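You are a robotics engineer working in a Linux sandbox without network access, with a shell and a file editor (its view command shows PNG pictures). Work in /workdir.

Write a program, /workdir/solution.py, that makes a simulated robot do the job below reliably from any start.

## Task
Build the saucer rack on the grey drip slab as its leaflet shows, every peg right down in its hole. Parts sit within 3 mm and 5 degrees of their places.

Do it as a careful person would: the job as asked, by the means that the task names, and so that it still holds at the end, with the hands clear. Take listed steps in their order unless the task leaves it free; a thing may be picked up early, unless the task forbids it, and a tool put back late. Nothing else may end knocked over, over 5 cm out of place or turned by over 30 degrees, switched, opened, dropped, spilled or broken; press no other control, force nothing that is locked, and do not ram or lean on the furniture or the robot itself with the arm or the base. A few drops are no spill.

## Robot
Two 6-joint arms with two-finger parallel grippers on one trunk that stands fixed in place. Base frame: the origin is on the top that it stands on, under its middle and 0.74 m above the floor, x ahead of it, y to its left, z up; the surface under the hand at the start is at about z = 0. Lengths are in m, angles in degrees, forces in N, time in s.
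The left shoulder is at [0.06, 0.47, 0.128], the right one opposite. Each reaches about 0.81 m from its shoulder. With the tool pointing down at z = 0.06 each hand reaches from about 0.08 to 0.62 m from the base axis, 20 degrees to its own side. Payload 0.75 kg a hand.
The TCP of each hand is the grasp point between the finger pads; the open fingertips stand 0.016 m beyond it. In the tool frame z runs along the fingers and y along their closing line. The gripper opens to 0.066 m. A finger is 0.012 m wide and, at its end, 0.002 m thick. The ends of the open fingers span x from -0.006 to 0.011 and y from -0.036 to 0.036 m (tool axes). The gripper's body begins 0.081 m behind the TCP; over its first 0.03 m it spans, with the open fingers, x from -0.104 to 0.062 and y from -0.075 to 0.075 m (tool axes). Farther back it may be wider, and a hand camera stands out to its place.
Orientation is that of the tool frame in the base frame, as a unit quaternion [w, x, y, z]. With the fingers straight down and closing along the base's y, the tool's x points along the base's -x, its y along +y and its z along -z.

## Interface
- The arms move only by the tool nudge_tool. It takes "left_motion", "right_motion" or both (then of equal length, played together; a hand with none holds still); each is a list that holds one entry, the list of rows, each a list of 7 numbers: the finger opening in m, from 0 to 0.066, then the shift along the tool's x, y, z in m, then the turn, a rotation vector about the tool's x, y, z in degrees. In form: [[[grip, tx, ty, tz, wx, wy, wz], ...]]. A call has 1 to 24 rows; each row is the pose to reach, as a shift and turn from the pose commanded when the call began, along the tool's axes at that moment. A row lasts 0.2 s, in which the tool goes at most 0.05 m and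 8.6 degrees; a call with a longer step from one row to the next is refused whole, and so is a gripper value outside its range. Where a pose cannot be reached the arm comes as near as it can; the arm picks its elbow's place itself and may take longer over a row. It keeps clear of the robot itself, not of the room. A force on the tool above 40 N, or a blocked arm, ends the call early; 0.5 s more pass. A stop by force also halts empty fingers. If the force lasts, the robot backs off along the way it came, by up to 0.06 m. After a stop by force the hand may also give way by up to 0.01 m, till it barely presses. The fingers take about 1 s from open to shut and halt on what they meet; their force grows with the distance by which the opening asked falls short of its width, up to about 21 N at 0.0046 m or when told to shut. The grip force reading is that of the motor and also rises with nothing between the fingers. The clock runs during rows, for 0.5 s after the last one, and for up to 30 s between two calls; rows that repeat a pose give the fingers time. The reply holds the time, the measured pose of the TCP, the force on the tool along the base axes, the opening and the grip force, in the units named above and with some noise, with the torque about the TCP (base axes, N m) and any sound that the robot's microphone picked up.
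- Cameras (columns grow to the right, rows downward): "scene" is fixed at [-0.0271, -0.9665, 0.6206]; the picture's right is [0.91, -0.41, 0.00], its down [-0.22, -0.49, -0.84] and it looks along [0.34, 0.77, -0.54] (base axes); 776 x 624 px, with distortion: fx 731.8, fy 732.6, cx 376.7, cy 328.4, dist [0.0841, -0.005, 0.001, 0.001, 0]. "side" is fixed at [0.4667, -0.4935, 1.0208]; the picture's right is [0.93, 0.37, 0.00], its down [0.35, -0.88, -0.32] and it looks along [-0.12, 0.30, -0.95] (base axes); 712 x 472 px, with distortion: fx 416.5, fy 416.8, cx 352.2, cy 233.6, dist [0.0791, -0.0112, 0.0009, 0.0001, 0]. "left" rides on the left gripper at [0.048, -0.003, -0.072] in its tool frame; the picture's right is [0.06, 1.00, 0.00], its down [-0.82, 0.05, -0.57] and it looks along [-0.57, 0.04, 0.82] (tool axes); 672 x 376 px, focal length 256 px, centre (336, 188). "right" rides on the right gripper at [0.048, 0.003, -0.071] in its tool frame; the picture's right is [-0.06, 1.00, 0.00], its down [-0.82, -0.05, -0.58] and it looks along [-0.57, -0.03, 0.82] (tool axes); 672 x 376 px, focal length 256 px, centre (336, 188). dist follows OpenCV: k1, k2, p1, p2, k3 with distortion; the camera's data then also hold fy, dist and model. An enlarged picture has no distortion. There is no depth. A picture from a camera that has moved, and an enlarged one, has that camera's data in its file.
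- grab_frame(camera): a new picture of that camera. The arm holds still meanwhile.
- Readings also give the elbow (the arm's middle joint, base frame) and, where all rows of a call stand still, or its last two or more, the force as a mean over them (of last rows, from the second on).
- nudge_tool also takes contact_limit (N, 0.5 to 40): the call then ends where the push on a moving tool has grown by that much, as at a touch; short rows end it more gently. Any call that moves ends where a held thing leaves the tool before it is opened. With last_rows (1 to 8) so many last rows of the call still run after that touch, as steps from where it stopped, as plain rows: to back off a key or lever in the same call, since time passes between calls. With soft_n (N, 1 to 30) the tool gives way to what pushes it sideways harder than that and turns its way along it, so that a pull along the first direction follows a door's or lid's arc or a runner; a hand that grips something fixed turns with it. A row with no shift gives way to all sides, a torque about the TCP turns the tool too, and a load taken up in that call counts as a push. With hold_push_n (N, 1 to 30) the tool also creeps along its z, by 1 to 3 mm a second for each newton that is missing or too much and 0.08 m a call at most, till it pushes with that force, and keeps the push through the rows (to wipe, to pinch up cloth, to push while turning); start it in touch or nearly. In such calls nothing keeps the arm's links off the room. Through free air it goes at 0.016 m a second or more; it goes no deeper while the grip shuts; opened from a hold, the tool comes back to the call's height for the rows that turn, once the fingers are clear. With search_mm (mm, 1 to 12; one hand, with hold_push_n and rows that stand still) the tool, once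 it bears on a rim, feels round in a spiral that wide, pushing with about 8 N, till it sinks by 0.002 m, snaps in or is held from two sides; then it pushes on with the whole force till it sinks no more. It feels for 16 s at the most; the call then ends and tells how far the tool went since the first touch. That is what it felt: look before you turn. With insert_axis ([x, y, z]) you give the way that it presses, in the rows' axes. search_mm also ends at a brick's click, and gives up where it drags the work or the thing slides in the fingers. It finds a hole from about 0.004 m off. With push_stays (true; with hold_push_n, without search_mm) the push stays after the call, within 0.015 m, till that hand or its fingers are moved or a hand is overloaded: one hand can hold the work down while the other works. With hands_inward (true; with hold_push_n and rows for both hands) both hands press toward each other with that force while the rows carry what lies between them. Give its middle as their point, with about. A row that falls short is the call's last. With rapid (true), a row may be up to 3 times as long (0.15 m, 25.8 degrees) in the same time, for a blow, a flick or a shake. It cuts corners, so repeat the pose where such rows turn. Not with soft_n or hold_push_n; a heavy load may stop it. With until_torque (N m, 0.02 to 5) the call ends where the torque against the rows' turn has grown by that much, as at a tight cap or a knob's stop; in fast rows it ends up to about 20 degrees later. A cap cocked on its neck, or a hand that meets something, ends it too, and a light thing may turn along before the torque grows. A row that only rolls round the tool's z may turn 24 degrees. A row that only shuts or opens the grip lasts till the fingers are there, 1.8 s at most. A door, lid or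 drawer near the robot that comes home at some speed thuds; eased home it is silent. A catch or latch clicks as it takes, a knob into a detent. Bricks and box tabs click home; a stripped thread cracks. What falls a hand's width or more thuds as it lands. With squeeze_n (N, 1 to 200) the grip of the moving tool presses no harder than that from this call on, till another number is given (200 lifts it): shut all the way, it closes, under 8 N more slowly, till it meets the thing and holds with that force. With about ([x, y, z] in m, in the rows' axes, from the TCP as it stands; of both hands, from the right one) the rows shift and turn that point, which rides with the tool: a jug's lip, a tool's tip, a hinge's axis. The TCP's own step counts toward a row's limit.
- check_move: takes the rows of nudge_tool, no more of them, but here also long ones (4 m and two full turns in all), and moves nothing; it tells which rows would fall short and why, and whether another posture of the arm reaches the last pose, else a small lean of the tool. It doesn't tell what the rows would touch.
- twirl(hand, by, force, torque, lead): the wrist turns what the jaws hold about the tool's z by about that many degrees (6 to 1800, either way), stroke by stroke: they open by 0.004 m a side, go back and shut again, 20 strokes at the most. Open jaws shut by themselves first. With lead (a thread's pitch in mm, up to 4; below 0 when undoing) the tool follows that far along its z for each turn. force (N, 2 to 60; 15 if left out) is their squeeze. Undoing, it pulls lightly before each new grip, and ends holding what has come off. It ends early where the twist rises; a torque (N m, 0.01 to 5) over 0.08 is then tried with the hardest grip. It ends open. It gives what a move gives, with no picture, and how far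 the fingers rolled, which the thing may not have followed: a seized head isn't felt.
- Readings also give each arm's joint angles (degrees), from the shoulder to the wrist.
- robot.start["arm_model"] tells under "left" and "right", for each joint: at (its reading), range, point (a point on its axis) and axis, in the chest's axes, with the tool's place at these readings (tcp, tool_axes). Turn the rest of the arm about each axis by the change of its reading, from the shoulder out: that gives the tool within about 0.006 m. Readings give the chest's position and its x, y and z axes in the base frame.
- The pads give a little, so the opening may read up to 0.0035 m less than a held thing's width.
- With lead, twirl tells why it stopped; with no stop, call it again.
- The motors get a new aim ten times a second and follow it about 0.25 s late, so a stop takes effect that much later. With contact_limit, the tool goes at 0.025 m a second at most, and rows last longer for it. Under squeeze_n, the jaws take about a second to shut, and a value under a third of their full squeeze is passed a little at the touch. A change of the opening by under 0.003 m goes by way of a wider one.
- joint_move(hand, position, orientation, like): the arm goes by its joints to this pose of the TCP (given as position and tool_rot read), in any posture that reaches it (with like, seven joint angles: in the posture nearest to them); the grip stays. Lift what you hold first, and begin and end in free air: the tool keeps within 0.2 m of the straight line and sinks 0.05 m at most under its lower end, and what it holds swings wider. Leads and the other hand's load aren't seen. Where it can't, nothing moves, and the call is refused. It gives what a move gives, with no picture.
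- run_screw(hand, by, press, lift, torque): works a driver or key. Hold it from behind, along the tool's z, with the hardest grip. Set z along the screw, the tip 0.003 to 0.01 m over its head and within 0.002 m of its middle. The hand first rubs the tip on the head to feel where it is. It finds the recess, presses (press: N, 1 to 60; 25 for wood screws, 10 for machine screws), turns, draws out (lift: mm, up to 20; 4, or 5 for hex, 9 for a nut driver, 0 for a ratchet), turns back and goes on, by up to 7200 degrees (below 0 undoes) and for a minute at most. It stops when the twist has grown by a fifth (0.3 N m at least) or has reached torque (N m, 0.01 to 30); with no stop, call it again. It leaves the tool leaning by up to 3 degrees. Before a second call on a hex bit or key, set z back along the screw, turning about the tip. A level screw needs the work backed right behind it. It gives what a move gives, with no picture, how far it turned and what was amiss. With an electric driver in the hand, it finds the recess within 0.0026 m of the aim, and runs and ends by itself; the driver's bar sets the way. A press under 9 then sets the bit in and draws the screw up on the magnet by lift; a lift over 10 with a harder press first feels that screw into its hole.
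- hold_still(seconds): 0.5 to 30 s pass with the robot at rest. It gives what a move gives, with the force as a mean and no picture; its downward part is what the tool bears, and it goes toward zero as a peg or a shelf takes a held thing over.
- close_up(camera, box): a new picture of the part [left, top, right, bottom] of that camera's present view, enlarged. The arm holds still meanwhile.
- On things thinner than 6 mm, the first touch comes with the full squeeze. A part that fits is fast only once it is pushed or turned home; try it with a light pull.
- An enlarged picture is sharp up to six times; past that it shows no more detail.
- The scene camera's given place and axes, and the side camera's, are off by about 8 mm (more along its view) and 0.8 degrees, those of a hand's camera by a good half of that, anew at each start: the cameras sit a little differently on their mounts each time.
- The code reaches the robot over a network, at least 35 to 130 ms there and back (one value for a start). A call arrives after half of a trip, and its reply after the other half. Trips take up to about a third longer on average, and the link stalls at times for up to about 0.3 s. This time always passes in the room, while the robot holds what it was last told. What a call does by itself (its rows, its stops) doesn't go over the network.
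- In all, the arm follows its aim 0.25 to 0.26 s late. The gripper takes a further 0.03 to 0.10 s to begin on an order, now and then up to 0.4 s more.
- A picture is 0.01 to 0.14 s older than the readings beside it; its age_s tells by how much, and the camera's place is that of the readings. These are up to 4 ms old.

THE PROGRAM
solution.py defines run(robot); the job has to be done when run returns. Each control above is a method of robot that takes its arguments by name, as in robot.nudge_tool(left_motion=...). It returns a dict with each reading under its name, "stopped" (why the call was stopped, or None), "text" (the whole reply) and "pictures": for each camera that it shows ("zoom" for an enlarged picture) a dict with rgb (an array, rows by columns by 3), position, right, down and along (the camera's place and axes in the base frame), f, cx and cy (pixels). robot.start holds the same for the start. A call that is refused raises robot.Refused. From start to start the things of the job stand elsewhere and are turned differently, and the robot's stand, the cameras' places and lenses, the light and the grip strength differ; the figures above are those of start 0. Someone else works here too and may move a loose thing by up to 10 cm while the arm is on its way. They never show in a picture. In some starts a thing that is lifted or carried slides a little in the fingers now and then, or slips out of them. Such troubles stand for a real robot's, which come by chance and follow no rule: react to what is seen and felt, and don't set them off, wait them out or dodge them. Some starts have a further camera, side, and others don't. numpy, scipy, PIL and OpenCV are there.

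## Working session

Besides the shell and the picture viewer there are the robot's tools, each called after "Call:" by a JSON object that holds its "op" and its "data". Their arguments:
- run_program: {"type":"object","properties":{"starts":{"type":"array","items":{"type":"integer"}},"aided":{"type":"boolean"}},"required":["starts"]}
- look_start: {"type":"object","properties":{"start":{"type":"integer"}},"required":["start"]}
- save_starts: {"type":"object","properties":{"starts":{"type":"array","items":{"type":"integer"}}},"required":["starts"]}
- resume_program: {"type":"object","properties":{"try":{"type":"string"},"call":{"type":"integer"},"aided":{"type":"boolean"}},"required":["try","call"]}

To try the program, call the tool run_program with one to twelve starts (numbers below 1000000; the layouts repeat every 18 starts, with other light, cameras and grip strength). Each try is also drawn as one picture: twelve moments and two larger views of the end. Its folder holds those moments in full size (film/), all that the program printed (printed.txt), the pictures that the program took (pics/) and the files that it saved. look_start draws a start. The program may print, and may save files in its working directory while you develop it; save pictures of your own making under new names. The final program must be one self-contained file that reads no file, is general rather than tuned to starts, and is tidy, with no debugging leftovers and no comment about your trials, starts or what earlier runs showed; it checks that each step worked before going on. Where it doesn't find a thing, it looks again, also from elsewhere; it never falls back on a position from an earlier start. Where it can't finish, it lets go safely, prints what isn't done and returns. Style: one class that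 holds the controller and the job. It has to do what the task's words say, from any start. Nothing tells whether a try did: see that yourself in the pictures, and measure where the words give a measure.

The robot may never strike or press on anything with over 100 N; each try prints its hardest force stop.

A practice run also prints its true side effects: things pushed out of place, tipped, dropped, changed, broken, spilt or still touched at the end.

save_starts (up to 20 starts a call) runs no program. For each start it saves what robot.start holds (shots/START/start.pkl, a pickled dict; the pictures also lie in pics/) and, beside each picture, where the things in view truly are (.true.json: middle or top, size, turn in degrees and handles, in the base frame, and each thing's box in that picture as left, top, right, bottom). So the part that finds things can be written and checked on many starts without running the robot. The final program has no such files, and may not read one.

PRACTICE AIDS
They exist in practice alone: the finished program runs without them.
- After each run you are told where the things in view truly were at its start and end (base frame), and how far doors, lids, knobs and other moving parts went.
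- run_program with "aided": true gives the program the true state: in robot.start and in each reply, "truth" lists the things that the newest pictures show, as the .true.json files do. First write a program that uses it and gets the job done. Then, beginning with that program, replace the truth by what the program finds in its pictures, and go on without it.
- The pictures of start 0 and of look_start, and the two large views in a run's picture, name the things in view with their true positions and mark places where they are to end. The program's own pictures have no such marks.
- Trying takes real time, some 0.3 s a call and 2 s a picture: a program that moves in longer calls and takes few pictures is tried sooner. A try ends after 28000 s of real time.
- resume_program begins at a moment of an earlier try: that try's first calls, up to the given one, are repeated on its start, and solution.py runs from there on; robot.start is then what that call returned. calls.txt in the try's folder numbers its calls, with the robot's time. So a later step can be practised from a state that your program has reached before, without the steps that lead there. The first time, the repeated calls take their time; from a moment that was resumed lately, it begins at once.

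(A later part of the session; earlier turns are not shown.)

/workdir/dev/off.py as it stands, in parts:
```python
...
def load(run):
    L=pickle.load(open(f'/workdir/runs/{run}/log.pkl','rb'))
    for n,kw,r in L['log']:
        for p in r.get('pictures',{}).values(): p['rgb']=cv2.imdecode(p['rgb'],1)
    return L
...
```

```bash
cd /workdir && cat dev/full.py dev/drop.py dev/rec.py dev/ed.py dev/replay.py dev/plan2.py dev/held2.py dev/sum.sh dev/mont.py; ls runs/012_start67 | head -20; ls -la runs/012_*/snaps.pkl; df -h /workdir | tail -1
```

```text
import sys, builtins


def install(b, R):
    """logs the steps of a try to trace.txt and draws overlays"""
    out = open("trace.txt", "w"); U = spread(1, 1); t0 = time.time(); G = globals()
    def say(*a):
        print(f"{R.t:6.1f} c{len(R.log):<4}", *a, file=out, flush=True)
    b.say = say
    def tell(*a):
        say('PRINT', *a)
        if a[0][:3] in ('The', 'Not', 'Giv') and 'again' not in a[0]: sys.stdout.write(a[0][:200] + chr(10))
    G['print'] = lambda *a, **k: builtins.print(*a, **k) if k else tell(*a)
    def fmt(v): return "[" + " ".join(f"{x:.1f}" for x in np.ravel(v)) + "]"
    def name(p): return "None" if p is None else f"{getattr(p, 'kind', 'arm')}#{[q is p for q in b.frames].index(True)}"
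    def wrap(name, before=None, after=None):
        f = getattr(b, name)
        def g(*a, **k):
            if before: before(*a, **k)
            try: r = f(*a, **k)
            except (RuntimeError, LookupError) as e:
                if not getattr(e, "told", 0): say("  !!", name, e); e.told = 1
                if type(e) not in (RuntimeError, LookupError): say(traceback.format_exc())
                raise
            if after: after(r, *a, **k)
            return r
        setattr(b, name, g)
    def moved(r, arm, goal, speed=0, free=True, **k):
        e = b.where(arm)[:3, 3] - goal[:3, 3]; rot = Rotation.from_matrix(b.where(arm)[:3, :3] @ goal[:3, :3].T).as_rotvec()
        say("    go" if free else "    PUSH", f"z{goal[2,3]*1e3:.0f}", "err", fmt(e / MM), fmt(rot / DEG), "F", fmt(r[arm.name + "_wrist_force"]), f"gap {arm.gap*1e3:.1f}")
    wrap("go_straight", after=moved)
    wrap("travel", after=lambda r, arm, goal, *a, **k: say("    travel", arm.name, fmt(goal[:3, 3] / MM), "err", fmt((b.where(arm) - goal)[:3, 3] / MM), f"gap {arm.gap*1e3:.1f}"))
    wrap("set_grip", after=lambda r, arm, o: say("    grip", o, f"gap {arm.gap*1e3:.1f}", r[arm.name + "_finger_force"]))
    wrap("pick", before=lambda arm, part, twin, hold: say("PICK", arm.name, name(part), fmt(b.where(part)[:3, 3] / MM), "pitch", round(np.arcsin(hold[0, 2]) / DEG), fmt(apply(hold, PAD) / MM), "yaw", round(heading(twin) / DEG), f"real {time.time()-t0:.0f}"))
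    wrap("place", before=lambda arm, seat: say("PLACE", arm.name, seat.kind, name(seat.parent), fmt(b.place_of(seat)[:3, 3] / MM)))
    wrap("insert", after=lambda r, arm, seat, twin, offset: say("  insert", r, fmt(offset[:2] / MM), "feet", fmt((apply(b.where(arm.held), feet_of(seat.kind)) - b.mates(seat, twin)) / MM)))
    wrap("plan", after=lambda r, arm, part, start, seat: say("  plan", arm.name, name(part), name(seat.parent), f"{r.cost:.2f}"))
    wrap("forget", before=lambda p: say("  FORGET", name(p), fmt(b.where(p)[:3, 3] / MM)))
    wrap("new_part", after=lambda r, *a: say("  NEW", name(r), "in", name(r.parent), fmt(to_step(b.where(r)) / U)))
    wrap("try_pose", after=lambda r, views, kind, place: say("   try", kind, f"{r[0]:.2f}", fmt(to_step(r[1]) / U)))
    for n in ("search", "inspect", "recover", "ready_left", "put_aside", "lay_down", "relay", "let_go"):
        wrap(n, before=lambda *a, n=n: say(n.upper(), f"real {time.time()-t0:.0f}"))
    slip = G["find_slip"]
    def logged(view, mount, kind, local, most):
        r = slip(view, mount, kind, local, most)
        say(f"     slip gain {r[1]:.1f}", fmt(to_step(pose(-PAD) @ r[0] @ inverse(local) @ pose(PAD)) / U), "JUMP" * bool(r[1] > 5))
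        return r
    G["find_slip"] = logged
    count = [0]; before = {}
    def taken(view, arm, box=None, scale=1.0):
        count[0] += 1; view.number, view.zoom, view.scale = count[0], box, scale
        view.png = list(R.log[-1][2]["pictures"].values())[0]["rgb"]; view.truth = R.log[-1][2].get("truth")
    wrap("take_view", after=taken)
    def pre(views):
        before.clear(); before.update({(id(v), id(p)): inverse(b.camera_of(v)) @ b.where(p) for p in b.parts for v in views})
    def looked(r, views):
        for view in views: draw(view)
    def draw(view):
        arm, txt = view.arm, []
        rgb = cv2.imdecode(view.png, 1)
        im = cv2.resize(np.clip(255 * (0.85 * rgb[..., ::-1] / arm.white.mean()) ** 0.8, 0, 255).astype(np.uint8), None, fx=1.5, fy=1.5, interpolation=cv2.INTER_CUBIC)
        for p in b.parts:
            s = b.edge_samples(view, p)
            if len(s[0]) < 6: continue
            seen = inverse(b.camera_of(view)) @ b.where(p)
            ok = b.measure(view, p, s, np.zeros((6, 6)))[2]
            for q, good in zip(project(view, apply(seen, s[0])), ok):
                cv2.circle(im, tuple(int(round(v)) for v in (q + 0.5) * 1.5 / view.scale - 0.5), 1, (0, 255, 0) if good else (0, 0, 255), -1)
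            d = to_step(inverse(before[id(view), id(p)]) @ seen) / U
            if p is arm.held: txt.insert(0, f"HELD {ok.mean():.2f}/{len(ok)} d{fmt(d)} sd{fmt(np.sqrt(np.diag(b.covariance)[p.slot]) / U)}")
            elif (ok.mean() < 0.5 and len(ok) > 14) or np.abs(d[:3]).max() > 1.5: txt.append(f"{name(p)} {ok.mean():.2f}/{len(ok)} d{fmt(d[:3])}")
        say(f"    look{view.number}", "zoom" if view.zoom else "", "; ".join(txt))
        cv2.imwrite(f"look{view.number:03d}.jpg", im)
    wrap("absorb", before=pre, after=looked)


def run(robot):
    R = Recorder(robot); b = RackBuilder(R); install(b, R); globals().get('extra', lambda *a: 0)(b, R)
    try:
        b.run()
    except Exception:
        b.say(traceback.format_exc()); builtins.print(traceback.format_exc()[-300:])
    for k, p in enumerate(b.parts):
        b.say("end", k, p.kind, (to_step(inverse(b.where(b.slab)) @ b.where(p)) / spread(1, 1)).round(1))
    b.say("offsets", b.right.offsets / DEG, "band", b.right.band / DEG)
    R.dump()
def extra(b, R):
    """lets a few parts go in mid-carry, to exercise the recovery"""
    rng = np.random.default_rng(int(1e4 * np.abs(R.start["right_position"]).sum()))
    plan = {"short peg": rng.integers(6), "tall peg": rng.integers(4)}
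    plan.update([[("rail", rng.integers(2)), ("bar", rng.integers(2)), ("cup", 0)][rng.integers(3)]])
    b.say("DROPS", plan); seen = {}; armed = [0]
    place, send = b.place, b.send
    def placing(arm, seat):
        if seat.parent is b.slab:
            seen[seat.kind] = seen.get(seat.kind, -1) + 1
            armed[0] = plan.get(seat.kind) == seen[seat.kind]
        return place(arm, seat)
    def sending(arm, aims, grips=None, **k):
        if armed[0] and len(aims) > 5:
            armed[0] = 0; i = int(len(aims) * rng.uniform(0.15, 0.8)); aims = aims[:i + 2] + [aims[i + 1]] * 8
            grips = [0.0] * i + [min(HANDLING[arm.held.kind].width * MM + 0.008, OPEN)] * 4 + [0.0] * 6
            b.say("LETTING GO", arm.held.kind, b.tool_at(arm, aims[i])[:3, 3])
        return send(arm, aims, grips, **k)
    b.place, b.send = placing, sending
import pickle, time, traceback
np.set_printoptions(precision=2, suppress=True, linewidth=200)


class Recorder:
    def __init__(s, robot):
        s.r, s.start, s.log, s.Refused = robot, robot.start, [], robot.Refused
        s.t = 0.0

    def __getattr__(s, name):
        def call(**kw):
            reply = getattr(s.r, name)(**kw)
            r = dict(reply)
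            r["pictures"] = {k: {**p, "rgb": cv2.imencode(".png", p["rgb"])[1]} for k, p in reply.get("pictures", {}).items()}
            s.log.append((name, kw, r))
            s.t = reply.get("time_s", s.t)
            return reply
        return call

    def dump(s, extra=None):
        pickle.dump(dict(start=s.start, log=s.log, extra=extra), open("log.pkl", "wb"))
def sub(f,a,b):
    s=open('/workdir/'+f).read(); assert s.count(a)>=1,(f,a); open('/workdir/'+f,'w').write(s.replace(a,b))
def cut(f,a,b):
    s=open('/workdir/'+f).read(); i=s.index(a); return s[i:s.index(b,i)] if b else s[i:]
def swap(f,a,b,new): sub(f,cut(f,a,b),new)
A,B,C,D,E,F=['src/'+n for n in ('a_base.py','b_class.py','c_see.py','d_find.py','e_plan.py','f_job.py')]; H='dev/full.py'
"""replays a run with the code that made it; saves the state before each pick's first check and before each inspection"""
import sys, pickle, importlib, numpy as np, cv2
sys.path.insert(0,'/workdir')
core=importlib.import_module(sys.argv[1]); run=sys.argv[2]
L=pickle.load(open(f'/workdir/runs/{run}/log.pkl','rb'))
class Done(Exception): pass
class Feed:
    Refused=KeyboardInterrupt
    def __init__(s): s.start=L['start']; s.k=0
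    def __getattr__(s,name):
        def call(**kw):
            if s.k>=len(L['log']): raise Done
            n,kw0,r=L['log'][s.k]
            if n!=name: print('diverged at',s.k,n,name); raise Done
            s.k+=1; r=dict(r); r['pictures']={c:{**p,'rgb':cv2.imdecode(p['rgb'],1)} for c,p in r['pictures'].items()}
            return r
        return call
R=Feed(); b=core.RackBuilder(R); snaps=[]; fresh=[0]
def snap(tag): snaps.append((tag,R.k,pickle.dumps({k:v for k,v in vars(b).items() if k!='robot' and not callable(v)})))
def wrap(n,pre):
    f=getattr(b,n)
    def g(*a,**k): pre(*a); return f(*a,**k)
    setattr(b,n,g)
def picked(*a): fresh[0]=1; snap('pick')
def checked(arm):
    if fresh[0]: snap('held'); fresh[0]=0
wrap('pick',picked); wrap('check_load',checked); wrap('inspect',lambda:snap('inspect')); wrap('search',lambda:snap('search'))
try: b.run()
except Done: pass
pickle.dump(snaps,open(f'/workdir/runs/{run}/snaps.pkl','wb')); print(run,R.k,len(L['log']),len(snaps))
from off import *
KIND={'peg rail':'rail','handle bar':'bar','teaspoon holder':'cup','short peg':'short peg','tall peg':'tall peg'}
def world(n):
    s=pickle.load(open(f'/workdir/shots/{n}/start.pkl','rb')); b=RackBuilder(Record(start=s)); tr=truth(n)
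    sl=[t['centre'][1] for t in tr if t['name']=='drip slab']; y=sl[0] if sl else -0.25 if n in(2,5) else -0.2
    b.slab=b.new_part('slab',None,flat(0.281,y,0,-90*DEG),ON_TABLE); b.new_part('pins',b.slab,np.eye(4),np.zeros(6))
    b.seats=[new_seat(k,b.slab,l,HANDLING[k].depth,b.slab.local[:3,1] if 'peg' in k else None) for k,l in leaflet_steps()]
    P=np.array([t['centre'][:2] for t in tr if t['name'].endswith(' peg')]); yaw=[t['yaw'] for t in tr if t['name']=='tall peg'][0]
    h=b.new_part('holder',None,flat(*P.mean(0),0,(yaw+90)*DEG),ON_TABLE)
    for t in tr:
        if t['name'] in KIND:
            k=KIND[t['name']]
            if 'peg' in k:
                l=apply(inverse(b.where(h)),t['centre']); b.new_part(k,h,flat(l[0],l[1],0.006),SEATED)
            else: b.new_part(k,None,flat(*t['centre'][:2],0,t['yaw']*DEG),ON_TABLE)
    lo=-0.3 if n==7 else -0.36 if n==12 else -0.42; hi=0.06; x0=0.53
    b.cards=[solid(np.array([(x,y,z) for y in (lo,hi) for z in (0,.28) for x in (x0+z*.577,.9)]))]
    b.bare=1.0*((CELLS[...,0]<0.53)&(CELLS[...,1]<0.15)&(CELLS[...,1]>-0.6))
    for p in b.parts: b.bare*=beyond_footprint(p.kind,apply(inverse(b.where(p)),CELLS))>0.004
    return b
def stub(b,out):
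    def follow(arm,legs,speed=1,free=True,**k):
        b.set_joints(arm,legs[-1][-1]); out.append('' if speed==1 else '!slow')
    b.unfold=lambda arm,goal: b.set_joints(arm,b.joints_for(arm,goal)); b.follow=follow; b.ready_left=lambda:None; pl=b.plan
    def plan(*a):
        r=pl(*a); last.append(r); return r
    b.plan=plan; last=[]
    def pick(arm,p,twin,hold):
        cost=[m.cost for m in last if getattr(m,'hold',None) is hold and m.part is p][0]; last.clear()
        arm.gap=opening(p.kind); T=b.where(p)@twin@hold
        b.travel(arm,shifted(T,0.045*UP)); b.set_joints(arm,b.joints_for(arm,shifted(T,0.03*UP)))
        b.attach(p,arm,inverse(hold),SEATED); arm.held=p; arm.gap=HANDLING[p.kind].width*MM
        out.append(f"{'LEFT:' if arm is b.left else ''}{p.kind[0]}{cost:.1f}/p{np.arcsin(hold[0,2])/DEG:.0f}/{(apply(hold,PAD)/MM)[[0,2]].round().astype(int).tolist()} ".replace(', ',','))
    def place(arm,seat):
        p=arm.held; goal=b.place_of(seat)
        g=b.best_turn(arm,p.kind,[goal@t for t in twins(p.kind)],inverse(p.local),b.room(p),seat.facing)[1]
        b.travel(arm,shifted(g@inverse(p.local),0.045*UP)); arm.held=None; b.attach(p,seat.parent,seat.local,SEATED)
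        if seat.parent is not b.slab: out.append(f'->rest{goal[:2,3]} ')
    b.pick,b.place=pick,place
if __name__=='__main__':
  for n in map(int,sys.argv[1:]):
    b=world(n); t0=time.time(); out=[]; stub(b,out)
    for k in range(20):
        e=b.empty_seats()
        if not e: break
        try: b.park(b.left); b.fill(e[0])
        except (RuntimeError,LookupError) as x: out.append(f'\n FAIL {x!r}'); break
    print(n,f'{time.time()-t0:.0f}s',b.missing(),''.join(out),flush=True)
"""re-runs the checks of held parts with the present code and compares with the truth"""
from off import *
import core
NAMES={'rail':'peg rail','bar':'handle bar','cup':'teaspoon holder'}
def restore(st):
    b=RackBuilder.__new__(RackBuilder); vars(b).update(pickle.loads(st)); return b
def episodes(run,kinds):
    L=pickle.load(open(f'/workdir/runs/{run}/log.pkl','rb'))['log']
    y0=-0.25 if int(run.split('start')[1])%18 in (2,5) else -0.2
    for tag,k,st in pickle.load(open(f'/workdir/runs/{run}/snaps.pkl','rb')):
        if tag!='held': continue
        b=restore(st); arm=b.right if b.right.held else b.left; part=arm.held
        if part.kind not in kinds: continue
        pos=[k]
        def pic(**kw):
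            r=dict(L[pos[0]][2]); pos[0]+=1
            r['pictures']={c:{**p,'rgb':cv2.imdecode(p['rgb'],1)} for c,p in r['pictures'].items()}; return r
        b.robot=Record(grab_frame=pic,close_up=pic,Refused=KeyboardInterrupt); rows=[]
        while True:
            n,kw,r=L[pos[0]]
            if n=='grab_frame':
                at=pos[0]+1
                try: b.check_load(arm)
                except RuntimeError as e: print(e)
                G=flat(0.281,y0,0,-90*DEG)@inverse(b.where(b.slab)); est=G@b.where(part)
                c=apply(est,np.mean(bounds(part.kind),0))
                T=r['truth']; T=T['things'] if isinstance(T,dict) else T
                T=[t for t in T if t['name']==NAMES.get(part.kind,part.kind)]
                if T:
                    t=min(T,key=lambda t:np.linalg.norm(t['centre']-c))
                    e=(G@b.where(arm))[:3,:3].T@(c-t['centre'])/MM
                    rows.append((at,*e,lean_of(est)/DEG,t['tilt']))
            else:
                if n=='nudge_tool':
                    if kw[arm.name+'_motion'][0][-1][0]>0: break
                    b.take_reading(arm,r)
                pos[0]+=1
        yield part.kind,np.array(rows)
if __name__=='__main__':
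    kinds=sys.argv[1].split(','); res={}
    for run in sys.argv[2:]:
        for kind,rows in episodes(run,kinds):
            print(run,kind,' | '.join(f'c{r[0]:.0f} {r[1]:.1f} {r[2]:.1f} {r[3]:.1f} t{r[4]:.1f}/{r[5]:.0f}' for r in rows[1:]))
            res.setdefault(kind,[]).append(rows[2])
    for k,v in res.items(): print(k,np.mean(v,0)[1:],np.std(v,0)[1:])
for d in "$@"; do echo "== $d $(grep -o 'real [0-9]*' $d/trace.txt | tail -1)"; grep -nE "PRINT (Set|Giv|Not)|FORGET|JUMP|SEARCH|RELAY|READY|PUT_ASIDE|insert False|Traceback" $d/trace.txt | grep -v "^[12]:" | sed 's/  */ /g' | cut -c1-130 | head -${N:-14}; done
import sys,cv2,numpy as np
run=sys.argv[1]; ids=[int(a) for a in sys.argv[2:]]
ims=[]
for i in ids:
    im=cv2.imread(f'/workdir/runs/{run}/look{i:03d}.jpg'); cv2.putText(im,str(i),(10,30),0,1,(255,0,255),2); ims.append(im)
if len(ims)%2: ims.append(ims[0]*0)
m=np.vstack([np.hstack(ims[k:k+2]) for k in range(0,len(ims),2)])
cv2.imwrite('/tmp/m.png',m)
calls.txt
film
film.png
log.pkl
look001.jpg
look002.jpg
look003.jpg
look004.jpg
look005.jpg
look006.jpg
look007.jpg
look008.jpg
look009.jpg
look010.jpg
look011.jpg
look012.jpg
look013.jpg
look014.jpg
look015.jpg
look016.jpg
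/dev/vda        252G  5.7G   76G   7% /ls: cannot access 'runs/012_*/snaps.pkl': No such file or directory
```

```bash
cd /workdir && cat runs/012_start67/printed.txt | tail -60; grep -n "" runs/012_start67/trace.txt | sed -n 560,760p | cut -c1-220
```

```text
Not in place: short peg, tall peg, tall peg, tall peg, tall peg, bar, bar, cup.
560: 535.2 c361    insert False [-0.4 1.3] feet [-0.3 -0.3 16.6]
561: 535.2 c361  PRINT The short peg has not gone in; trying again.
562: 538.0 c362      go z124 err [0.3 0.0 3.1] [-1.9 -1.1 -0.1] F [5.3 -9.8 1.8] gap 8.4
563: 538.0 c363      look157  HELD 0.58/81 d[0.2 0.0 -0.3 0.0 -0.2 0.0] sd[0.3 0.2 0.4 0.2 0.3 1.1]; holder#7 0.02/65 d[-0.0 0.0 0.0]; tall peg#13 0.00/68 d[-0.0 0.0 0.0]; tall peg#14 0.00/31 d[0.0 0.0 0.0]; tall peg#15 
564: 538.0 c363      look157  HELD 0.57/79 d[0.0 0.0 -0.1 0.0 -0.0 0.0] sd[0.4 0.3 0.5 0.2 0.5 1.4]; holder#7 0.02/65 d[-0.0 0.0 0.0]; tall peg#13 0.00/68 d[-0.0 0.0 0.0]; tall peg#14 0.00/31 d[-0.0 0.0 0.0]; tall peg#15
565: 538.0 c363       slip gain 0.0 [-0.0 -0.0 -0.0 0.0 0.0 0.0] 
566: 538.0 c364      look158 zoom HELD 0.56/203 d[0.0 -0.0 -0.0 -0.0 -0.0 -0.0] sd[0.3 0.2 0.4 0.1 0.3 1.1]; holder#7 0.01/81 d[-0.0 0.0 0.0]; tall peg#13 0.00/56 d[-0.0 0.0 0.0]; tall peg#14 0.00/79 d[-0.0 0.0 0.0]; tal
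567: 538.0 c364    !! place the short peg does not go into its place
568: 538.0 c364  PRINT Setback: the short peg does not go into its place.
569: 538.0 c364  RECOVER real 662
570: 542.8 c366  RECOVER real 666
571: 544.4 c367  PUT_ASIDE real 667
572: 544.4 c367  PLACE left short peg holder#7 [477.4 62.4 6.0]
573: 552.3 c369      travel left [478.2 65.3 122.3] err [1.5 1.4 4.0] gap 8.4
574: 552.3 c370      look159  HELD 0.98/81 d[0.2 -0.0 0.1 -0.1 -0.2 -0.0] sd[0.3 0.2 0.4 0.1 0.3 1.2]; slab#5 0.05/19 d[-0.1 0.0 -0.2]; holder#7 0.02/52 d[0.0 -0.1 -0.1]; tall peg#14 0.00/107 d[0.0 -0.1 -0.0]; tall peg#1
575: 552.3 c370       slip gain 0.0 [-0.0 -0.0 -0.0 0.0 0.0 0.0] 
576: 552.3 c371      look160 zoom HELD 0.99/204 d[-0.0 0.0 0.1 0.0 -0.1 0.0] sd[0.3 0.2 0.4 0.1 0.2 1.2]; holder#7 0.01/67 d[-0.0 -0.0 0.0]; tall peg#14 0.00/177 d[-0.0 -0.0 0.0]; short peg#23 0.20/45 d[-0.0 0.0 0.0]
577: 554.8 c372      go z103 err [-1.0 -1.1 4.6] [-0.5 0.0 0.1] F [0.8 -0.7 1.6] gap 8.4
578: 554.8 c373      look161  HELD 1.00/64 d[-0.1 0.0 0.1 0.0 0.1 0.0] sd[0.3 0.2 0.4 0.1 0.3 1.2]; holder#7 0.02/57 d[-0.0 -0.1 -0.0]; tall peg#13 0.00/39 d[-0.0 -0.1 -0.1]; tall peg#14 0.00/94 d[-0.0 -0.1 -0.0]; tall p
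579: 554.8 c373       slip gain 0.0 [-0.0 -0.0 -0.0 0.0 0.0 0.0] 
580: 554.8 c374      look162 zoom HELD 1.00/204 d[-0.0 -0.0 0.0 -0.0 -0.1 -0.0] sd[0.3 0.2 0.3 0.1 0.2 1.2]; holder#7 0.01/79 d[-0.0 -0.0 0.0]; tall peg#14 0.00/181 d[-0.0 -0.0 0.0]
581: 557.3 c375      go z90 err [0.5 0.1 0.7] [0.1 -0.0 -0.0] F [0.9 -0.8 1.8] gap 8.4
582: 558.8 c376      go z90 err [-0.8 0.8 -2.7] [0.3 0.3 0.1] F [6.1 -4.4 -0.2] gap 8.4
583: 560.4 c377      go z90 err [-0.9 0.7 -2.3] [0.2 0.1 -0.0] F [-0.2 -0.2 -0.9] gap 8.4
584: 561.9 c378      go z90 err [-0.4 0.3 -1.0] [0.1 -0.0 -0.1] F [-2.8 2.6 -2.5] gap 8.4
585: 563.7 c379      PUSH z81 err [-0.3 0.2 1.2] [-0.0 -0.2 -0.2] F [0.1 -0.8 1.8] gap 8.4
586: 563.7 c380      look163  HELD 1.00/62 d[-0.0 0.0 -0.0 0.0 0.0 0.0] sd[0.5 0.2 0.4 0.1 0.5 1.2]; holder#7 0.00/73 d[-0.0 0.0 0.0]; tall peg#13 0.00/52 d[-0.0 0.0 0.0]; tall peg#14 0.00/69 d[-0.0 0.0 0.0]; tall peg#15
587: 563.7 c380       slip gain 0.0 [-0.0 -0.0 -0.0 0.0 0.0 0.0] 
588: 563.7 c381      look164 zoom HELD 1.00/156 d[-0.1 -0.0 -0.0 -0.0 0.2 -0.0] sd[0.4 0.2 0.3 0.1 0.4 1.2]; holder#7 0.00/60 d[-0.0 -0.0 0.0]; tall peg#14 0.00/172 d[-0.0 -0.0 0.0]
589: 566.1 c382      PUSH z68 err [0.7 -0.2 1.0] [0.1 -0.4 0.1] F [0.1 -1.0 1.5] gap 8.4
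590: 566.1 c383      look165  HELD 1.00/46 d[-0.1 0.0 -0.0 0.0 0.1 0.0] sd[0.6 0.2 0.4 0.2 0.6 1.2]; holder#7 0.01/81 d[-0.1 -0.0 -0.1]; bar#12 0.33/15 d[-0.7 -0.3 -0.7]; tall peg#13 0.03/72 d[-0.2 -0.1 -0.1]; tall peg#1
591: 566.1 c383       slip gain 0.0 [-0.0 -0.0 -0.0 0.0 0.0 0.0] 
592: 566.1 c384      look166 zoom HELD 1.00/116 d[-0.2 -0.0 0.0 -0.0 0.1 -0.0] sd[0.5 0.2 0.3 0.1 0.5 1.2]; holder#7 0.03/38 d[-0.0 0.0 -0.0]; tall peg#14 0.00/128 d[-0.0 0.0 -0.0]
593: 566.1 c384    insert True [0.0 0.0] feet [1.0 0.1 -1.9]
594: 568.3 c385      PUSH z71 err [0.2 -1.7 3.5] [0.0 -0.1 -0.3] F [-1.2 0.7 -1.7] gap 8.4
595: 569.9 c386      grip 0.022 gap 22.4 0.0
596: 571.8 c387      go z119 err [-0.1 -0.7 -2.9] [0.1 0.2 -0.2] F [-0.6 0.3 -2.9] gap 22.4
597: 571.8 c388      look167  slab#5 0.35/34 d[-0.2 0.6 -0.2]; holder#7 0.02/56 d[-0.8 -0.3 -0.5]; tall peg#13 0.00/93 d[-0.8 -0.3 -0.3]; tall peg#14 0.00/110 d[-0.8 -0.3 -0.5]; tall peg#15 0.00/36 d[-0.8 -0.4 -0.5]; tal
598: 571.8 c388    FORGET holder#7 [386.9 58.3 -0.0]
599: 571.8 c388    !! place the holder is not where it should be
600: 571.8 c388  RECOVER real 697
601: 582.3 c392      travel left [300.0 399.6 270.0] err [-5.4 2.0 0.1] gap 22.4
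602: 582.3 c392  SEARCH real 704
603: 584.3 c393      grip 0.066 gap 66.0 0.1
604: 587.3 c394      travel right [240.0 -210.0 310.0] err [-0.3 0.3 -3.6] gap 66.0
605: 590.2 c396      travel right [220.0 -50.0 280.0] err [-0.7 1.4 -3.2] gap 66.0
606: 593.5 c398      travel right [330.0 -40.0 270.0] err [-0.2 -0.5 -1.3] gap 66.0
607: 596.5 c400      travel right [280.0 -150.0 270.0] err [0.1 -1.3 2.5] gap 66.0
608: 599.4 c402      travel right [220.0 -300.0 280.0] err [-0.9 -1.9 3.3] gap 66.0
609: 604.0 c404      travel right [380.0 -140.0 270.0] err [3.0 0.0 -4.1] gap 66.0
610: 606.9 c406      travel right [380.0 -300.0 300.0] err [-2.9 2.7 0.4] gap 66.0
611: 610.0 c408      travel right [420.0 -480.0 300.0] err [-0.1 -1.6 -6.0] gap 66.0
612: 614.7 c410      travel right [270.0 -330.0 300.0] err [-0.5 -2.1 2.7] gap 66.0
613: 619.3 c412      travel right [270.0 -470.0 300.0] err [-1.2 0.4 -0.3] gap 66.0
614: 622.8 c414      travel right [170.0 -220.0 300.0] err [3.8 1.3 -2.5] gap 66.0
615: 622.8 c415      look168  
616: 622.8 c415      look169  
617: 622.8 c415      look170  
618: 622.8 c415      look171  slab#5 0.31/29 d[-0.2 0.0 -0.1]
619: 622.8 c415      look172  
620: 622.8 c415      look173  
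621: 622.8 c415      look174  
622: 622.8 c415      look175  
623: 622.8 c415      look176  
624: 622.8 c415      look177  
625: 622.8 c415      look178  
626: 622.8 c415    NEW holder#25 in None [402.0 14.0 0.0 0.0 0.0 177.5]
627: 622.8 c415      look168  
628: 622.8 c415      look169  
629: 622.8 c415      look170  
630: 622.8 c415      look171  slab#5 0.31/29 d[0.0 -0.0 -0.0]
631: 622.8 c415      look172  
632: 622.8 c415      look173  
633: 622.8 c415      look174  
634: 622.8 c415      look175  
635: 622.8 c415      look176  
636: 622.8 c415      look177  
637: 622.8 c415      look178  
638: 622.8 c415     try tall peg 0.65 [450.9 32.6 -3.4 13.8 -11.0 -158.3]
639: 622.8 c415     try tall peg 0.34 [424.2 38.6 107.2 -166.4 -32.4 -48.3]
640: 622.8 c415     try tall peg 0.57 [356.7 -7.1 17.4 -13.1 -4.6 60.8]
641: 622.8 c415     try tall peg 0.56 [336.4 13.4 141.2 -90.0 151.9 -20.0]
642: 622.8 c415     try tall peg 0.88 [488.6 -16.9 7.2 -15.4 10.8 145.6]
643: 622.8 c415     try tall peg 0.71 [469.6 3.2 116.2 165.9 -49.4 20.0]
644: 622.8 c415     try tall peg 0.23 [612.1 -294.0 -1.4 63.9 2.2 -156.7]
645: 622.8 c415     try tall peg 0.24 [506.6 -299.7 109.4 159.8 12.1 69.1]
646: 622.8 c415     try tall peg 0.39 [554.6 -412.8 56.7 -56.2 32.6 94.5]
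647: 622.8 c415     try tall peg 0.35 [532.9 -315.3 107.9 96.0 -84.5 63.2]
648: 622.8 c415     try tall peg 0.36 [546.9 -303.2 47.2 62.4 65.7 -71.3]
649: 622.8 c415     try tall peg 0.39 [541.8 -407.8 57.1 -75.8 -68.6 -72.3]
650: 622.8 c415    NEW tall peg#26 in None [488.6 -16.9 7.2 -15.4 10.8 145.6]
651: 622.8 c415     try tall peg 0.65 [450.9 32.6 -3.4 13.8 -11.0 -158.3]
652: 622.8 c415     try tall peg 0.34 [424.2 38.6 107.2 -166.4 -32.4 -48.3]
653: 622.8 c415     try tall peg 0.57 [356.7 -7.1 17.4 -13.1 -4.6 60.8]
654: 622.8 c415     try tall peg 0.56 [336.4 13.4 141.2 -90.0 151.9 -20.0]
655: 622.8 c415     try tall peg 0.23 [612.1 -294.0 -1.4 63.9 2.2 -156.7]
656: 622.8 c415     try tall peg 0.24 [506.6 -299.7 109.4 159.8 12.1 69.1]
657: 622.8 c415     try tall peg 0.39 [554.6 -412.8 56.7 -56.2 32.6 94.5]
658: 622.8 c415     try tall peg 0.35 [532.9 -315.3 107.9 96.0 -84.5 63.2]
659: 622.8 c415     try tall peg 0.36 [546.9 -303.2 47.2 62.4 65.7 -71.3]
660: 622.8 c415     try tall peg 0.39 [541.8 -407.8 57.1 -75.8 -68.6 -72.3]
661: 622.8 c415    NEW tall peg#27 in None [356.7 -7.1 17.4 -13.1 -4.6 60.8]
662: 622.8 c415     try tall peg 0.65 [450.9 32.6 -3.4 13.8 -11.0 -158.3]
663: 622.8 c415     try tall peg 0.34 [424.2 38.6 107.2 -166.4 -32.4 -48.3]
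664: 622.8 c415     try tall peg 0.67 [360.6 39.1 11.1 3.1 17.4 -100.7]
665: 622.8 c415     try tall peg 0.60 [373.4 12.9 118.4 -128.5 -104.4 -6.6]
666: 622.8 c415     try tall peg 0.23 [612.1 -294.0 -1.4 63.9 2.2 -156.7]
667: 622.8 c415     try tall peg 0.24 [506.6 -299.7 109.4 159.8 12.1 69.1]
668: 622.8 c415     try tall peg 0.39 [554.6 -412.8 56.7 -56.2 32.6 94.5]
669: 622.8 c415     try tall peg 0.35 [532.9 -315.3 107.9 96.0 -84.5 63.2]
670: 622.8 c415     try tall peg 0.36 [546.9 -303.2 47.2 62.4 65.7 -71.3]
671: 622.8 c415     try tall peg 0.39 [541.8 -407.8 57.1 -75.8 -68.6 -72.3]
672: 622.8 c415    NEW tall peg#28 in None [360.6 39.1 11.1 3.1 17.4 -100.7]
673: 622.8 c415     try tall peg 0.36 [424.7 38.6 105.9 -29.2 144.7 5.1]
674: 622.8 c415     try tall peg 0.65 [450.9 32.0 -4.1 -8.3 -9.5 21.7]
675: 622.8 c415     try tall peg 0.23 [612.1 -294.0 -1.4 63.9 2.2 -156.7]
676: 622.8 c415     try tall peg 0.24 [506.6 -299.7 109.4 159.8 12.1 69.1]
677: 622.8 c415     try tall peg 0.39 [554.6 -412.8 56.7 -56.2 32.6 94.5]
678: 622.8 c415     try tall peg 0.35 [532.9 -315.3 107.9 96.0 -84.5 63.2]
679: 622.8 c415     try tall peg 0.36 [546.9 -303.2 47.2 62.4 65.7 -71.3]
680: 622.8 c415     try tall peg 0.39 [541.8 -407.8 57.1 -75.8 -68.6 -72.3]
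681: 622.8 c415     try short peg 0.43 [433.2 41.9 83.3 -26.7 141.0 2.7]
682: 622.8 c415     try short peg 0.43 [473.8 52.1 27.1 2.0 -36.7 20.7]
683: 622.8 c415     try short peg 0.21 [583.2 -301.9 36.9 67.9 -5.3 -157.1]
684: 622.8 c415     try short peg 0.24 [533.8 -302.5 83.4 161.8 13.7 69.9]
685: 622.8 c415     try short peg 0.56 [549.1 -398.9 79.7 -64.5 84.9 54.6]
686: 622.8 c415     try short peg 0.49 [568.6 -330.2 64.7 53.7 -67.0 62.2]
687: 622.8 c415     try short peg 0.56 [551.9 -331.3 48.8 70.0 54.7 -82.3]
688: 622.8 c415     try short peg 0.56 [537.1 -398.6 62.0 -86.2 -71.6 -73.1]
689: 622.8 c415    NEW short peg#29 in None [551.9 -331.3 48.8 70.0 54.7 -82.3]
690: 622.8 c415      look168  tall peg#27 0.55/51 d[-0.7 -0.2 -3.1]
691: 622.8 c415      look169  tall peg#27 0.77/39 d[-0.7 -0.2 -3.0]; short peg#29 0.46/28 d[0.7 1.0 -0.5]
692: 622.8 c415      look170  tall peg#27 0.62/64 d[-0.7 -0.2 -3.0]
693: 622.8 c415      look171  slab#5 0.31/29 d[-0.0 -0.1 0.0]; tall peg#27 0.52/54 d[-0.8 -0.2 -3.0]
694: 622.8 c415      look172  tall peg#27 0.24/46 d[-0.8 -0.2 -3.1]; tall peg#28 0.56/34 d[1.0 -1.0 -1.5]; short peg#29 0.47/15 d[0.6 1.0 -0.5]
695: 622.8 c415      look173  short peg#29 0.43/28 d[0.7 1.1 -0.6]
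696: 622.8 c415      look174  
697: 622.8 c415      look175  
698: 622.8 c415      look176  short peg#29 0.16/32 d[0.8 1.1 -0.5]
699: 622.8 c415      look177  tall peg#27 0.14/7 d[-0.7 -0.2 -3.1]
700: 622.8 c415      look178  
701: 649.5 c416      travel right [270.0 -240.0 270.0] err [-0.3 2.4 -1.9] gap 66.0
702: 654.2 c418      travel right [160.0 -100.0 280.0] err [1.2 -0.4 -2.6] gap 66.0
703: 657.0 c420      travel right [280.0 -0.0 260.0] err [-0.4 -0.1 -1.9] gap 66.0
704: 660.1 c422      travel right [380.0 -80.0 260.0] err [0.1 1.3 -3.6] gap 66.0
705: 663.1 c424      travel right [400.0 -220.0 270.0] err [-0.0 1.5 -0.8] gap 66.0
706: 668.2 c426      travel right [430.0 -360.0 290.0] err [-1.3 -1.1 0.0] gap 66.0
707: 671.3 c428      travel right [360.0 -500.0 290.0] err [-2.0 0.1 -0.5] gap 66.0
708: 674.1 c430      travel right [240.0 -550.0 300.0] err [0.3 1.3 1.0] gap 66.0
709: 677.4 c432      travel right [220.0 -340.0 270.0] err [1.2 -3.9 -1.0] gap 66.0
710: 685.2 c435      travel right [180.0 -260.0 270.0] err [1.2 0.8 -2.1] gap 66.0
711: 692.9 c438      travel right [330.0 -200.0 250.0] err [-0.5 2.7 -3.4] gap 66.0
712: 692.9 c439      look168  
713: 692.9 c439      look169  short peg#29 0.43/28 d[0.3 0.4 -0.1]
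714: 692.9 c439      look170  
715: 692.9 c439      look171  slab#5 0.31/29 d[-0.2 -0.0 -0.2]
716: 692.9 c439      look172  tall peg#27 0.24/46 d[0.5 0.2 -0.1]; short peg#29 0.40/15 d[0.3 0.2 -0.2]
717: 692.9 c439      look173  short peg#29 0.36/28 d[0.3 0.4 -0.0]
718: 692.9 c439      look174  
719: 692.9 c439      look175  
720: 692.9 c439      look176  short peg#29 0.16/32 d[0.4 0.2 0.1]
721: 692.9 c439      look177  
722: 692.9 c439      look178  
723: 692.9 c439      look179  tall peg#27 0.47/49 d[0.4 0.0 -0.2]
724: 692.9 c439      look180  
725: 692.9 c439      look181  tall peg#27 0.40/20 d[0.6 0.1 -0.1]
726: 692.9 c439      look182  
727: 692.9 c439      look183  slab#5 0.30/27 d[-0.2 0.1 -0.2]
728: 692.9 c439      look184  short peg#29 0.36/36 d[0.4 0.3 0.0]
729: 692.9 c439      look185  
730: 692.9 c439      look186  
731: 692.9 c439      look187  
732: 692.9 c439      look188  
733: 692.9 c439      look189  
734: 692.9 c439     try tall peg 0.70 [486.4 66.5 -38.7 7.6 3.6 -135.9]
735: 692.9 c439     try tall peg 0.85 [478.2 57.9 71.0 -166.2 -67.2 -3.2]
736: 692.9 c439     try tall peg 0.82 [447.8 29.6 7.2 -15.6 12.2 157.4]
737: 692.9 c439     try tall peg 0.69 [428.1 47.7 117.3 170.0 -31.8 18.1]
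738: 692.9 c439     try tall peg 0.29 [562.9 -233.4 60.8 75.7 59.3 -81.7]
739: 692.9 c439     try tall peg 0.55 [547.0 -343.4 49.0 -70.2 -60.0 -78.3]
740: 692.9 c439     try tall peg 0.30 [551.3 -413.5 59.8 -58.7 64.6 69.9]
741: 692.9 c439     try tall peg 0.35 [549.5 -305.6 88.4 79.8 -79.8 62.9]
742: 692.9 c439     try tall peg 0.25 [542.6 -229.4 192.8 -55.3 136.8 -1.7]
743: 692.9 c439     try tall peg 0.28 [595.8 -209.6 102.3 0.6 -29.4 43.4]
744: 692.9 c439    NEW tall peg#30 in None [447.8 29.6 7.2 -15.6 12.2 157.4]
745: 692.9 c439      look168  
746: 692.9 c439      look169  short peg#29 0.39/28 d[0.1 0.1 -0.0]
747: 692.9 c439      look170  
748: 692.9 c439      look171  slab#5 0.31/29 d[-0.0 -0.0 -0.0]
749: 692.9 c439      look172  tall peg#27 0.22/45 d[0.1 0.1 -0.0]; short peg#29 0.40/15 d[0.1 0.1 -0.1]
750: 692.9 c439      look173  short peg#29 0.36/28 d[0.1 0.1 -0.0]
751: 692.9 c439      look174  
752: 692.9 c439      look175  
753: 692.9 c439      look176  short peg#29 0.16/32 d[0.1 0.1 -0.0]
754: 692.9 c439      look177  
755: 692.9 c439      look178  
756: 692.9 c439      look179  tall peg#27 0.49/49 d[0.1 0.0 -0.0]
757: 692.9 c439      look180  
758: 692.9 c439      look181  tall peg#27 0.40/20 d[0.1 0.0 -0.1]
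759: 692.9 c439      look182  
760: 692.9 c439      look183  slab#5 0.26/27 d[-0.0 -0.0 -0.0]
```

```bash
cd /workdir && ps aux | grep -c replay; cat /tmp/r67.txt /tmp/r70.txt 2>/dev/null | tail -5; ls /tmp/r*.txt; grep -n "" runs/012_start67/trace.txt | sed -n '761,$p' | grep -v "look\|try \|travel" | cut -c1-200 | head -70
```

```text
2
/tmp/r62.txt
/tmp/r63.txt
/tmp/r67.txt
767: 692.9 c439    plan right short peg#23 slab#5 inf
768: 692.9 c439    plan right short peg#29 slab#5 6.36
769: 692.9 c439  RELAY real 822
770: 692.9 c439  RELAY real 822
771: 692.9 c439  PICK right short peg#29 [552.7 -331.6 47.8] pitch 18 [0.0 0.0 63.0] yaw 60 real 823
772: 709.4 c440      grip 0.022 gap 22.4 0.0
775: 714.8 c442    FORGET short peg#29 [553.0 -331.7 47.7]
776: 714.8 c442    !! pick the short peg is not where it should be
777: 714.8 c442  PRINT Setback: the short peg is not where it should be.
778: 714.8 c442  RECOVER real 837
779: 716.5 c443  RECOVER real 838
780: 720.4 c445  SEARCH real 840
781: 722.4 c446      grip 0.066 gap 66.0 0.0
812: 763.2 c468    NEW short peg#31 in None [478.9 58.2 69.6 -163.5 -69.8 -6.9]
824: 763.2 c468    plan right short peg#23 slab#5 inf
825: 763.2 c468    plan right short peg#31 slab#5 inf
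826: 763.2 c468  RELAY real 884
827: 763.2 c468    plan right short peg#23 holder#25 inf
828: 763.2 c468    plan right short peg#23 holder#25 inf
829: 763.2 c468    plan right short peg#23 holder#25 inf
830: 763.2 c468    plan right short peg#23 holder#25 inf
831: 763.2 c468    plan right short peg#23 holder#25 inf
832: 763.2 c468    plan right short peg#23 holder#25 inf
833: 763.2 c468    plan right short peg#23 None inf
834: 763.2 c468    plan right short peg#23 None inf
835: 763.2 c468    plan right short peg#23 None inf
836: 763.2 c468    plan right short peg#23 None inf
837: 763.2 c468    plan right short peg#23 None inf
838: 763.2 c468    plan right short peg#23 None inf
839: 763.2 c468    plan right short peg#23 None inf
840: 763.2 c468    plan right short peg#23 None inf
841: 763.2 c468    plan right short peg#23 None inf
842: 763.2 c468    plan right short peg#23 None inf
843: 763.2 c468    plan right short peg#23 None inf
844: 763.2 c468    plan right short peg#23 None inf
845: 763.2 c468    plan right short peg#23 None inf
846: 763.2 c468    plan right short peg#23 None inf
847: 763.2 c468    plan right short peg#23 None inf
848: 763.2 c468    plan right short peg#23 None inf
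849: 763.2 c468  RELAY real 893
850: 763.2 c468    plan left short peg#31 holder#25 0.99
851: 763.2 c468    plan right short peg#31 slab#5 1.39
852: 763.2 c468    plan left short peg#31 holder#25 1.73
853: 763.2 c468    plan right short peg#31 slab#5 0.85
854: 763.2 c468    plan left short peg#31 holder#25 0.94
855: 763.2 c468    plan right short peg#31 slab#5 0.95
856: 763.2 c468    plan left short peg#31 holder#25 3.75
857: 763.2 c468    plan right short peg#31 slab#5 2.13
859: 785.1 c469  READY_LEFT real 905
860: 787.0 c470      grip 0.066 gap 66.0 0.1
870: 803.9 c478  PICK left short peg#31 [478.8 58.7 70.0] pitch 10 [0.0 0.0 63.0] yaw 120 real 924
871: 808.3 c479      grip 0.022 gap 22.4 0.1
874: 814.2 c482      go z104 err [-0.5 -0.5 -1.1] [0.2 0.3 -0.2] F [7.7 -6.2 0.3] gap 22.4
876: 816.5 c484      go z74 err [-1.3 -0.7 -0.6] [-0.2 -0.1 -0.2] F [1.2 -0.8 1.2] gap 22.4
877: 818.0 c485      go z74 err [-0.6 -1.1 3.3] [-0.3 0.1 -0.2] F [-6.1 5.6 -0.9] gap 22.4
878: 819.6 c486      go z74 err [0.3 -0.3 1.5] [0.0 -0.2 0.1] F [0.8 -1.2 2.3] gap 22.4
879: 821.1 c487      go z74 err [-0.4 0.8 -1.3] [0.2 0.0 0.1] F [-1.7 0.9 0.5] gap 22.4
880: 822.9 c488      grip 0.0 gap 8.4 32.5
881: 825.1 c489      go z108 err [-0.4 0.4 0.7] [-0.3 -0.4 0.0] F [-0.6 0.6 -2.2] gap 8.4
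883: 825.1 c490       slip gain 0.0 [0.0 -0.0 0.0 0.0 0.0 0.0] 
885: 825.1 c491  PLACE left short peg holder#25 [400.9 -9.6 6.0]
888: 830.1 c493       slip gain 0.0 [0.0 -0.0 0.0 0.0 0.0 0.0] 
890: 832.8 c495      go z110 err [-1.1 -0.7 -2.0] [0.2 -0.2 -0.2] F [5.9 -8.6 -0.3] gap 8.4
892: 832.8 c496       slip gain 0.0 [0.0 -0.0 0.0 -0.0 -1.0 0.0] 
894: 835.1 c498      go z97 err [-0.3 -0.1 -1.7] [-0.1 0.2 0.2] F [3.0 -5.6 1.6] gap 8.4
895: 836.7 c499      go z97 err [0.1 0.2 3.7] [0.0 0.0 -0.0] F [-0.7 1.7 -2.3] gap 8.4
896: 838.2 c500      go z97 err [1.5 -0.4 -1.3] [-0.1 -0.3 0.1] F [2.2 -3.3 1.5] gap 8.4
897: 839.8 c501      go z97 err [-0.1 0.7 0.9] [0.2 0.1 -0.2] F [-1.7 2.8 -1.9] gap 8.4
898: 841.8 c502      PUSH z88 err [0.8 0.9 0.9] [0.3 -0.1 0.0] F [-2.2 2.9 0.6] gap 8.4
901: 841.8 c503       slip gain 0.0 [0.0 -0.0 0.0 0.0 0.0 0.0] 
```

View /workdir/runs/012_start67/film.png

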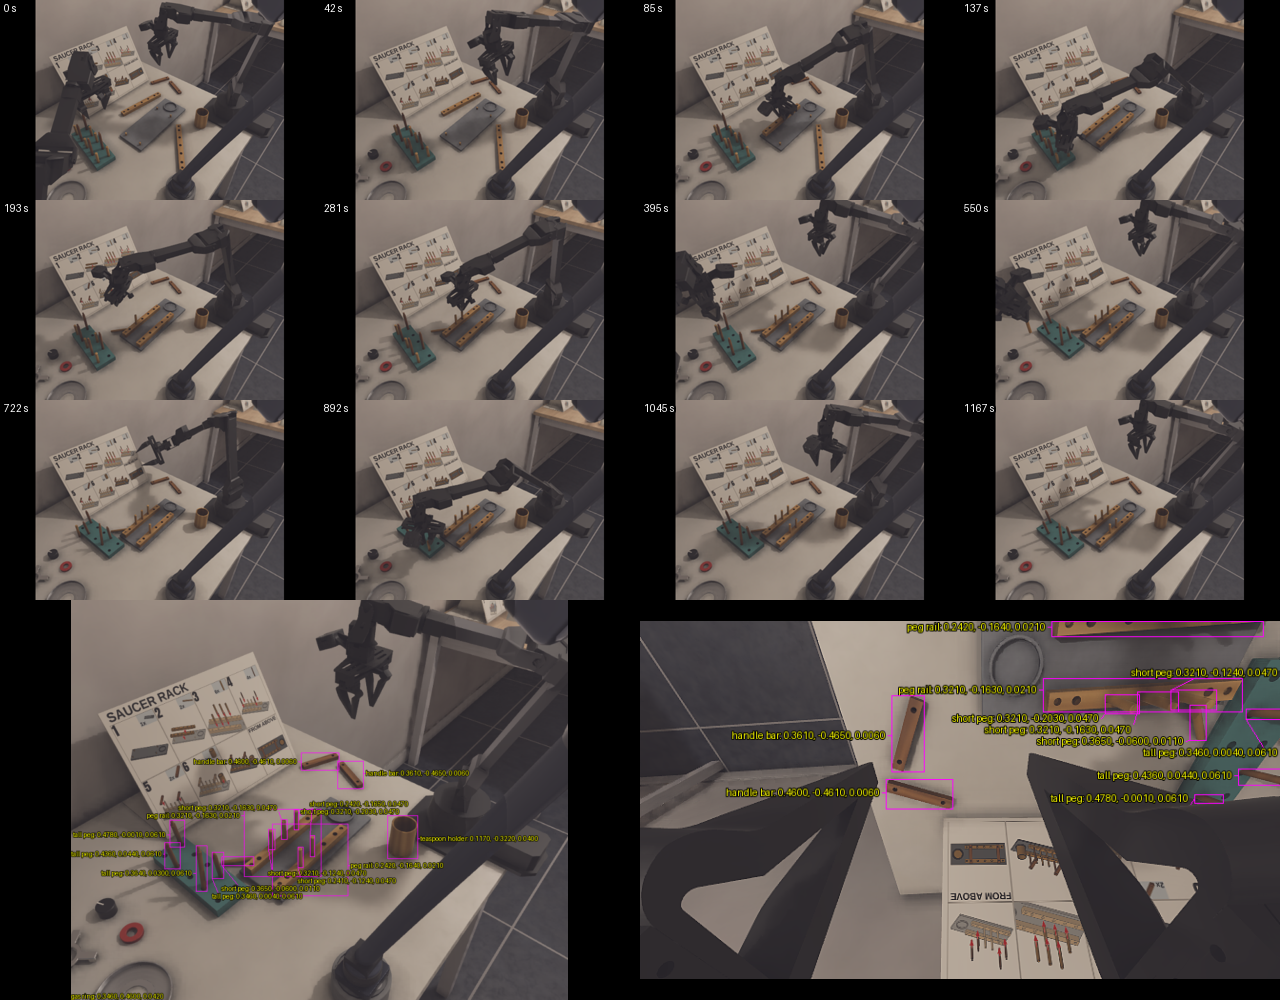

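```bash
cd /workdir && ps aux | grep replay | head; cat > /tmp/chk.py <<'E'
import pickle,sys,numpy as np
for run in sys.argv[1:]:
    L=pickle.load(open(f'/workdir/runs/{run}/log.pkl','rb'))['log']
    S=[];names=set()
    for n,kw,r in L:
        T=r.get('truth')
        if not T: continue
        T=T['things'] if isinstance(T,dict) else T
        for t in T:
            names.add(t['name'])
            if t['name']=='drip slab': S.append([*t['centre'],t['yaw']]); k=t
    print(run,np.ptp(S,0),names); print(k)
E
python3 /tmp/chk.py 012_start67 011_start63; grep -h "DROPS\|LETTING" runs/012_*/trace.txt | cut -c1-150
```

```text
agent     5916  0.0  0.0   4320  2644 ?        S    03:33   0:00 grep replay
012_start67 [0. 0. 0. 0.] {'teaspoon holder', 'tall peg', 'knob collar', 'short peg', 'peg rail', 'saucer rack leaflet', 'drip slab', 'drip pan', 'handle bar', 'gas ring', 'peg holder'}
{'name': 'drip slab', 'centre': [0.281, -0.2, 0.013], 'size': [0.316, 0.124, 0.026], 'yaw': -90.0, 'tilt': 0, 'foot_top_z': [0.0, 0.026]}
011_start63 [0. 0. 0. 0.] {'teaspoon holder', 'tall peg', 'short peg', 'peg rail', 'saucer rack leaflet', 'drip slab', 'handle bar', 'gas ring', 'peg holder'}
{'name': 'drip slab', 'centre': [0.281, -0.2, 0.013], 'size': [0.316, 0.124, 0.026], 'yaw': -90.0, 'tilt': 0, 'foot_top_z': [0.0, 0.026]}
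   0.0 c0    DROPS {'short peg': np.int64(1), 'tall peg': np.int64(0), 'bar': np.int64(1)}
 185.8 c118  LETTING GO short peg [ 0.39 -0.06  0.15]
   0.0 c0    DROPS {'short peg': np.int64(4), 'tall peg': np.int64(0), 'bar': np.int64(1)}
 306.1 c202  LETTING GO short peg [0.28 0.04 0.15]
 467.0 c298  LETTING GO tall peg [ 0.34 -0.04  0.16]
 811.5 c531  LETTING GO bar [ 0.28 -0.29  0.2 ]
   0.0 c0    DROPS {'short peg': np.int64(4), 'tall peg': np.int64(3), 'rail': np.int64(0)}
  75.0 c36   LETTING GO rail [ 0.35 -0.21  0.09]
   0.0 c0    DROPS {'short peg': np.int64(4), 'tall peg': np.int64(1), 'cup': 0}
 353.2 c225  LETTING GO short peg [ 0.26 -0.18  0.14]
 537.5 c345  LETTING GO tall peg [ 0.25 -0.28  0.2 ]
   0.0 c0    DROPS {'short peg': np.int64(5), 'tall peg': np.int64(1), 'rail': np.int64(1)}
 103.0 c59   LETTING GO rail [ 0.45 -0.08  0.09]
 421.5 c282  LETTING GO short peg [ 0.25 -0.16  0.18]
   0.0 c0    DROPS {'short peg': np.int64(4), 'tall peg': np.int64(0), 'rail': np.int64(1)}
 104.1 c56   LETTING GO rail [ 0.45 -0.19  0.09]
 377.3 c237  LETTING GO short peg [ 0.3  -0.08  0.16]
```

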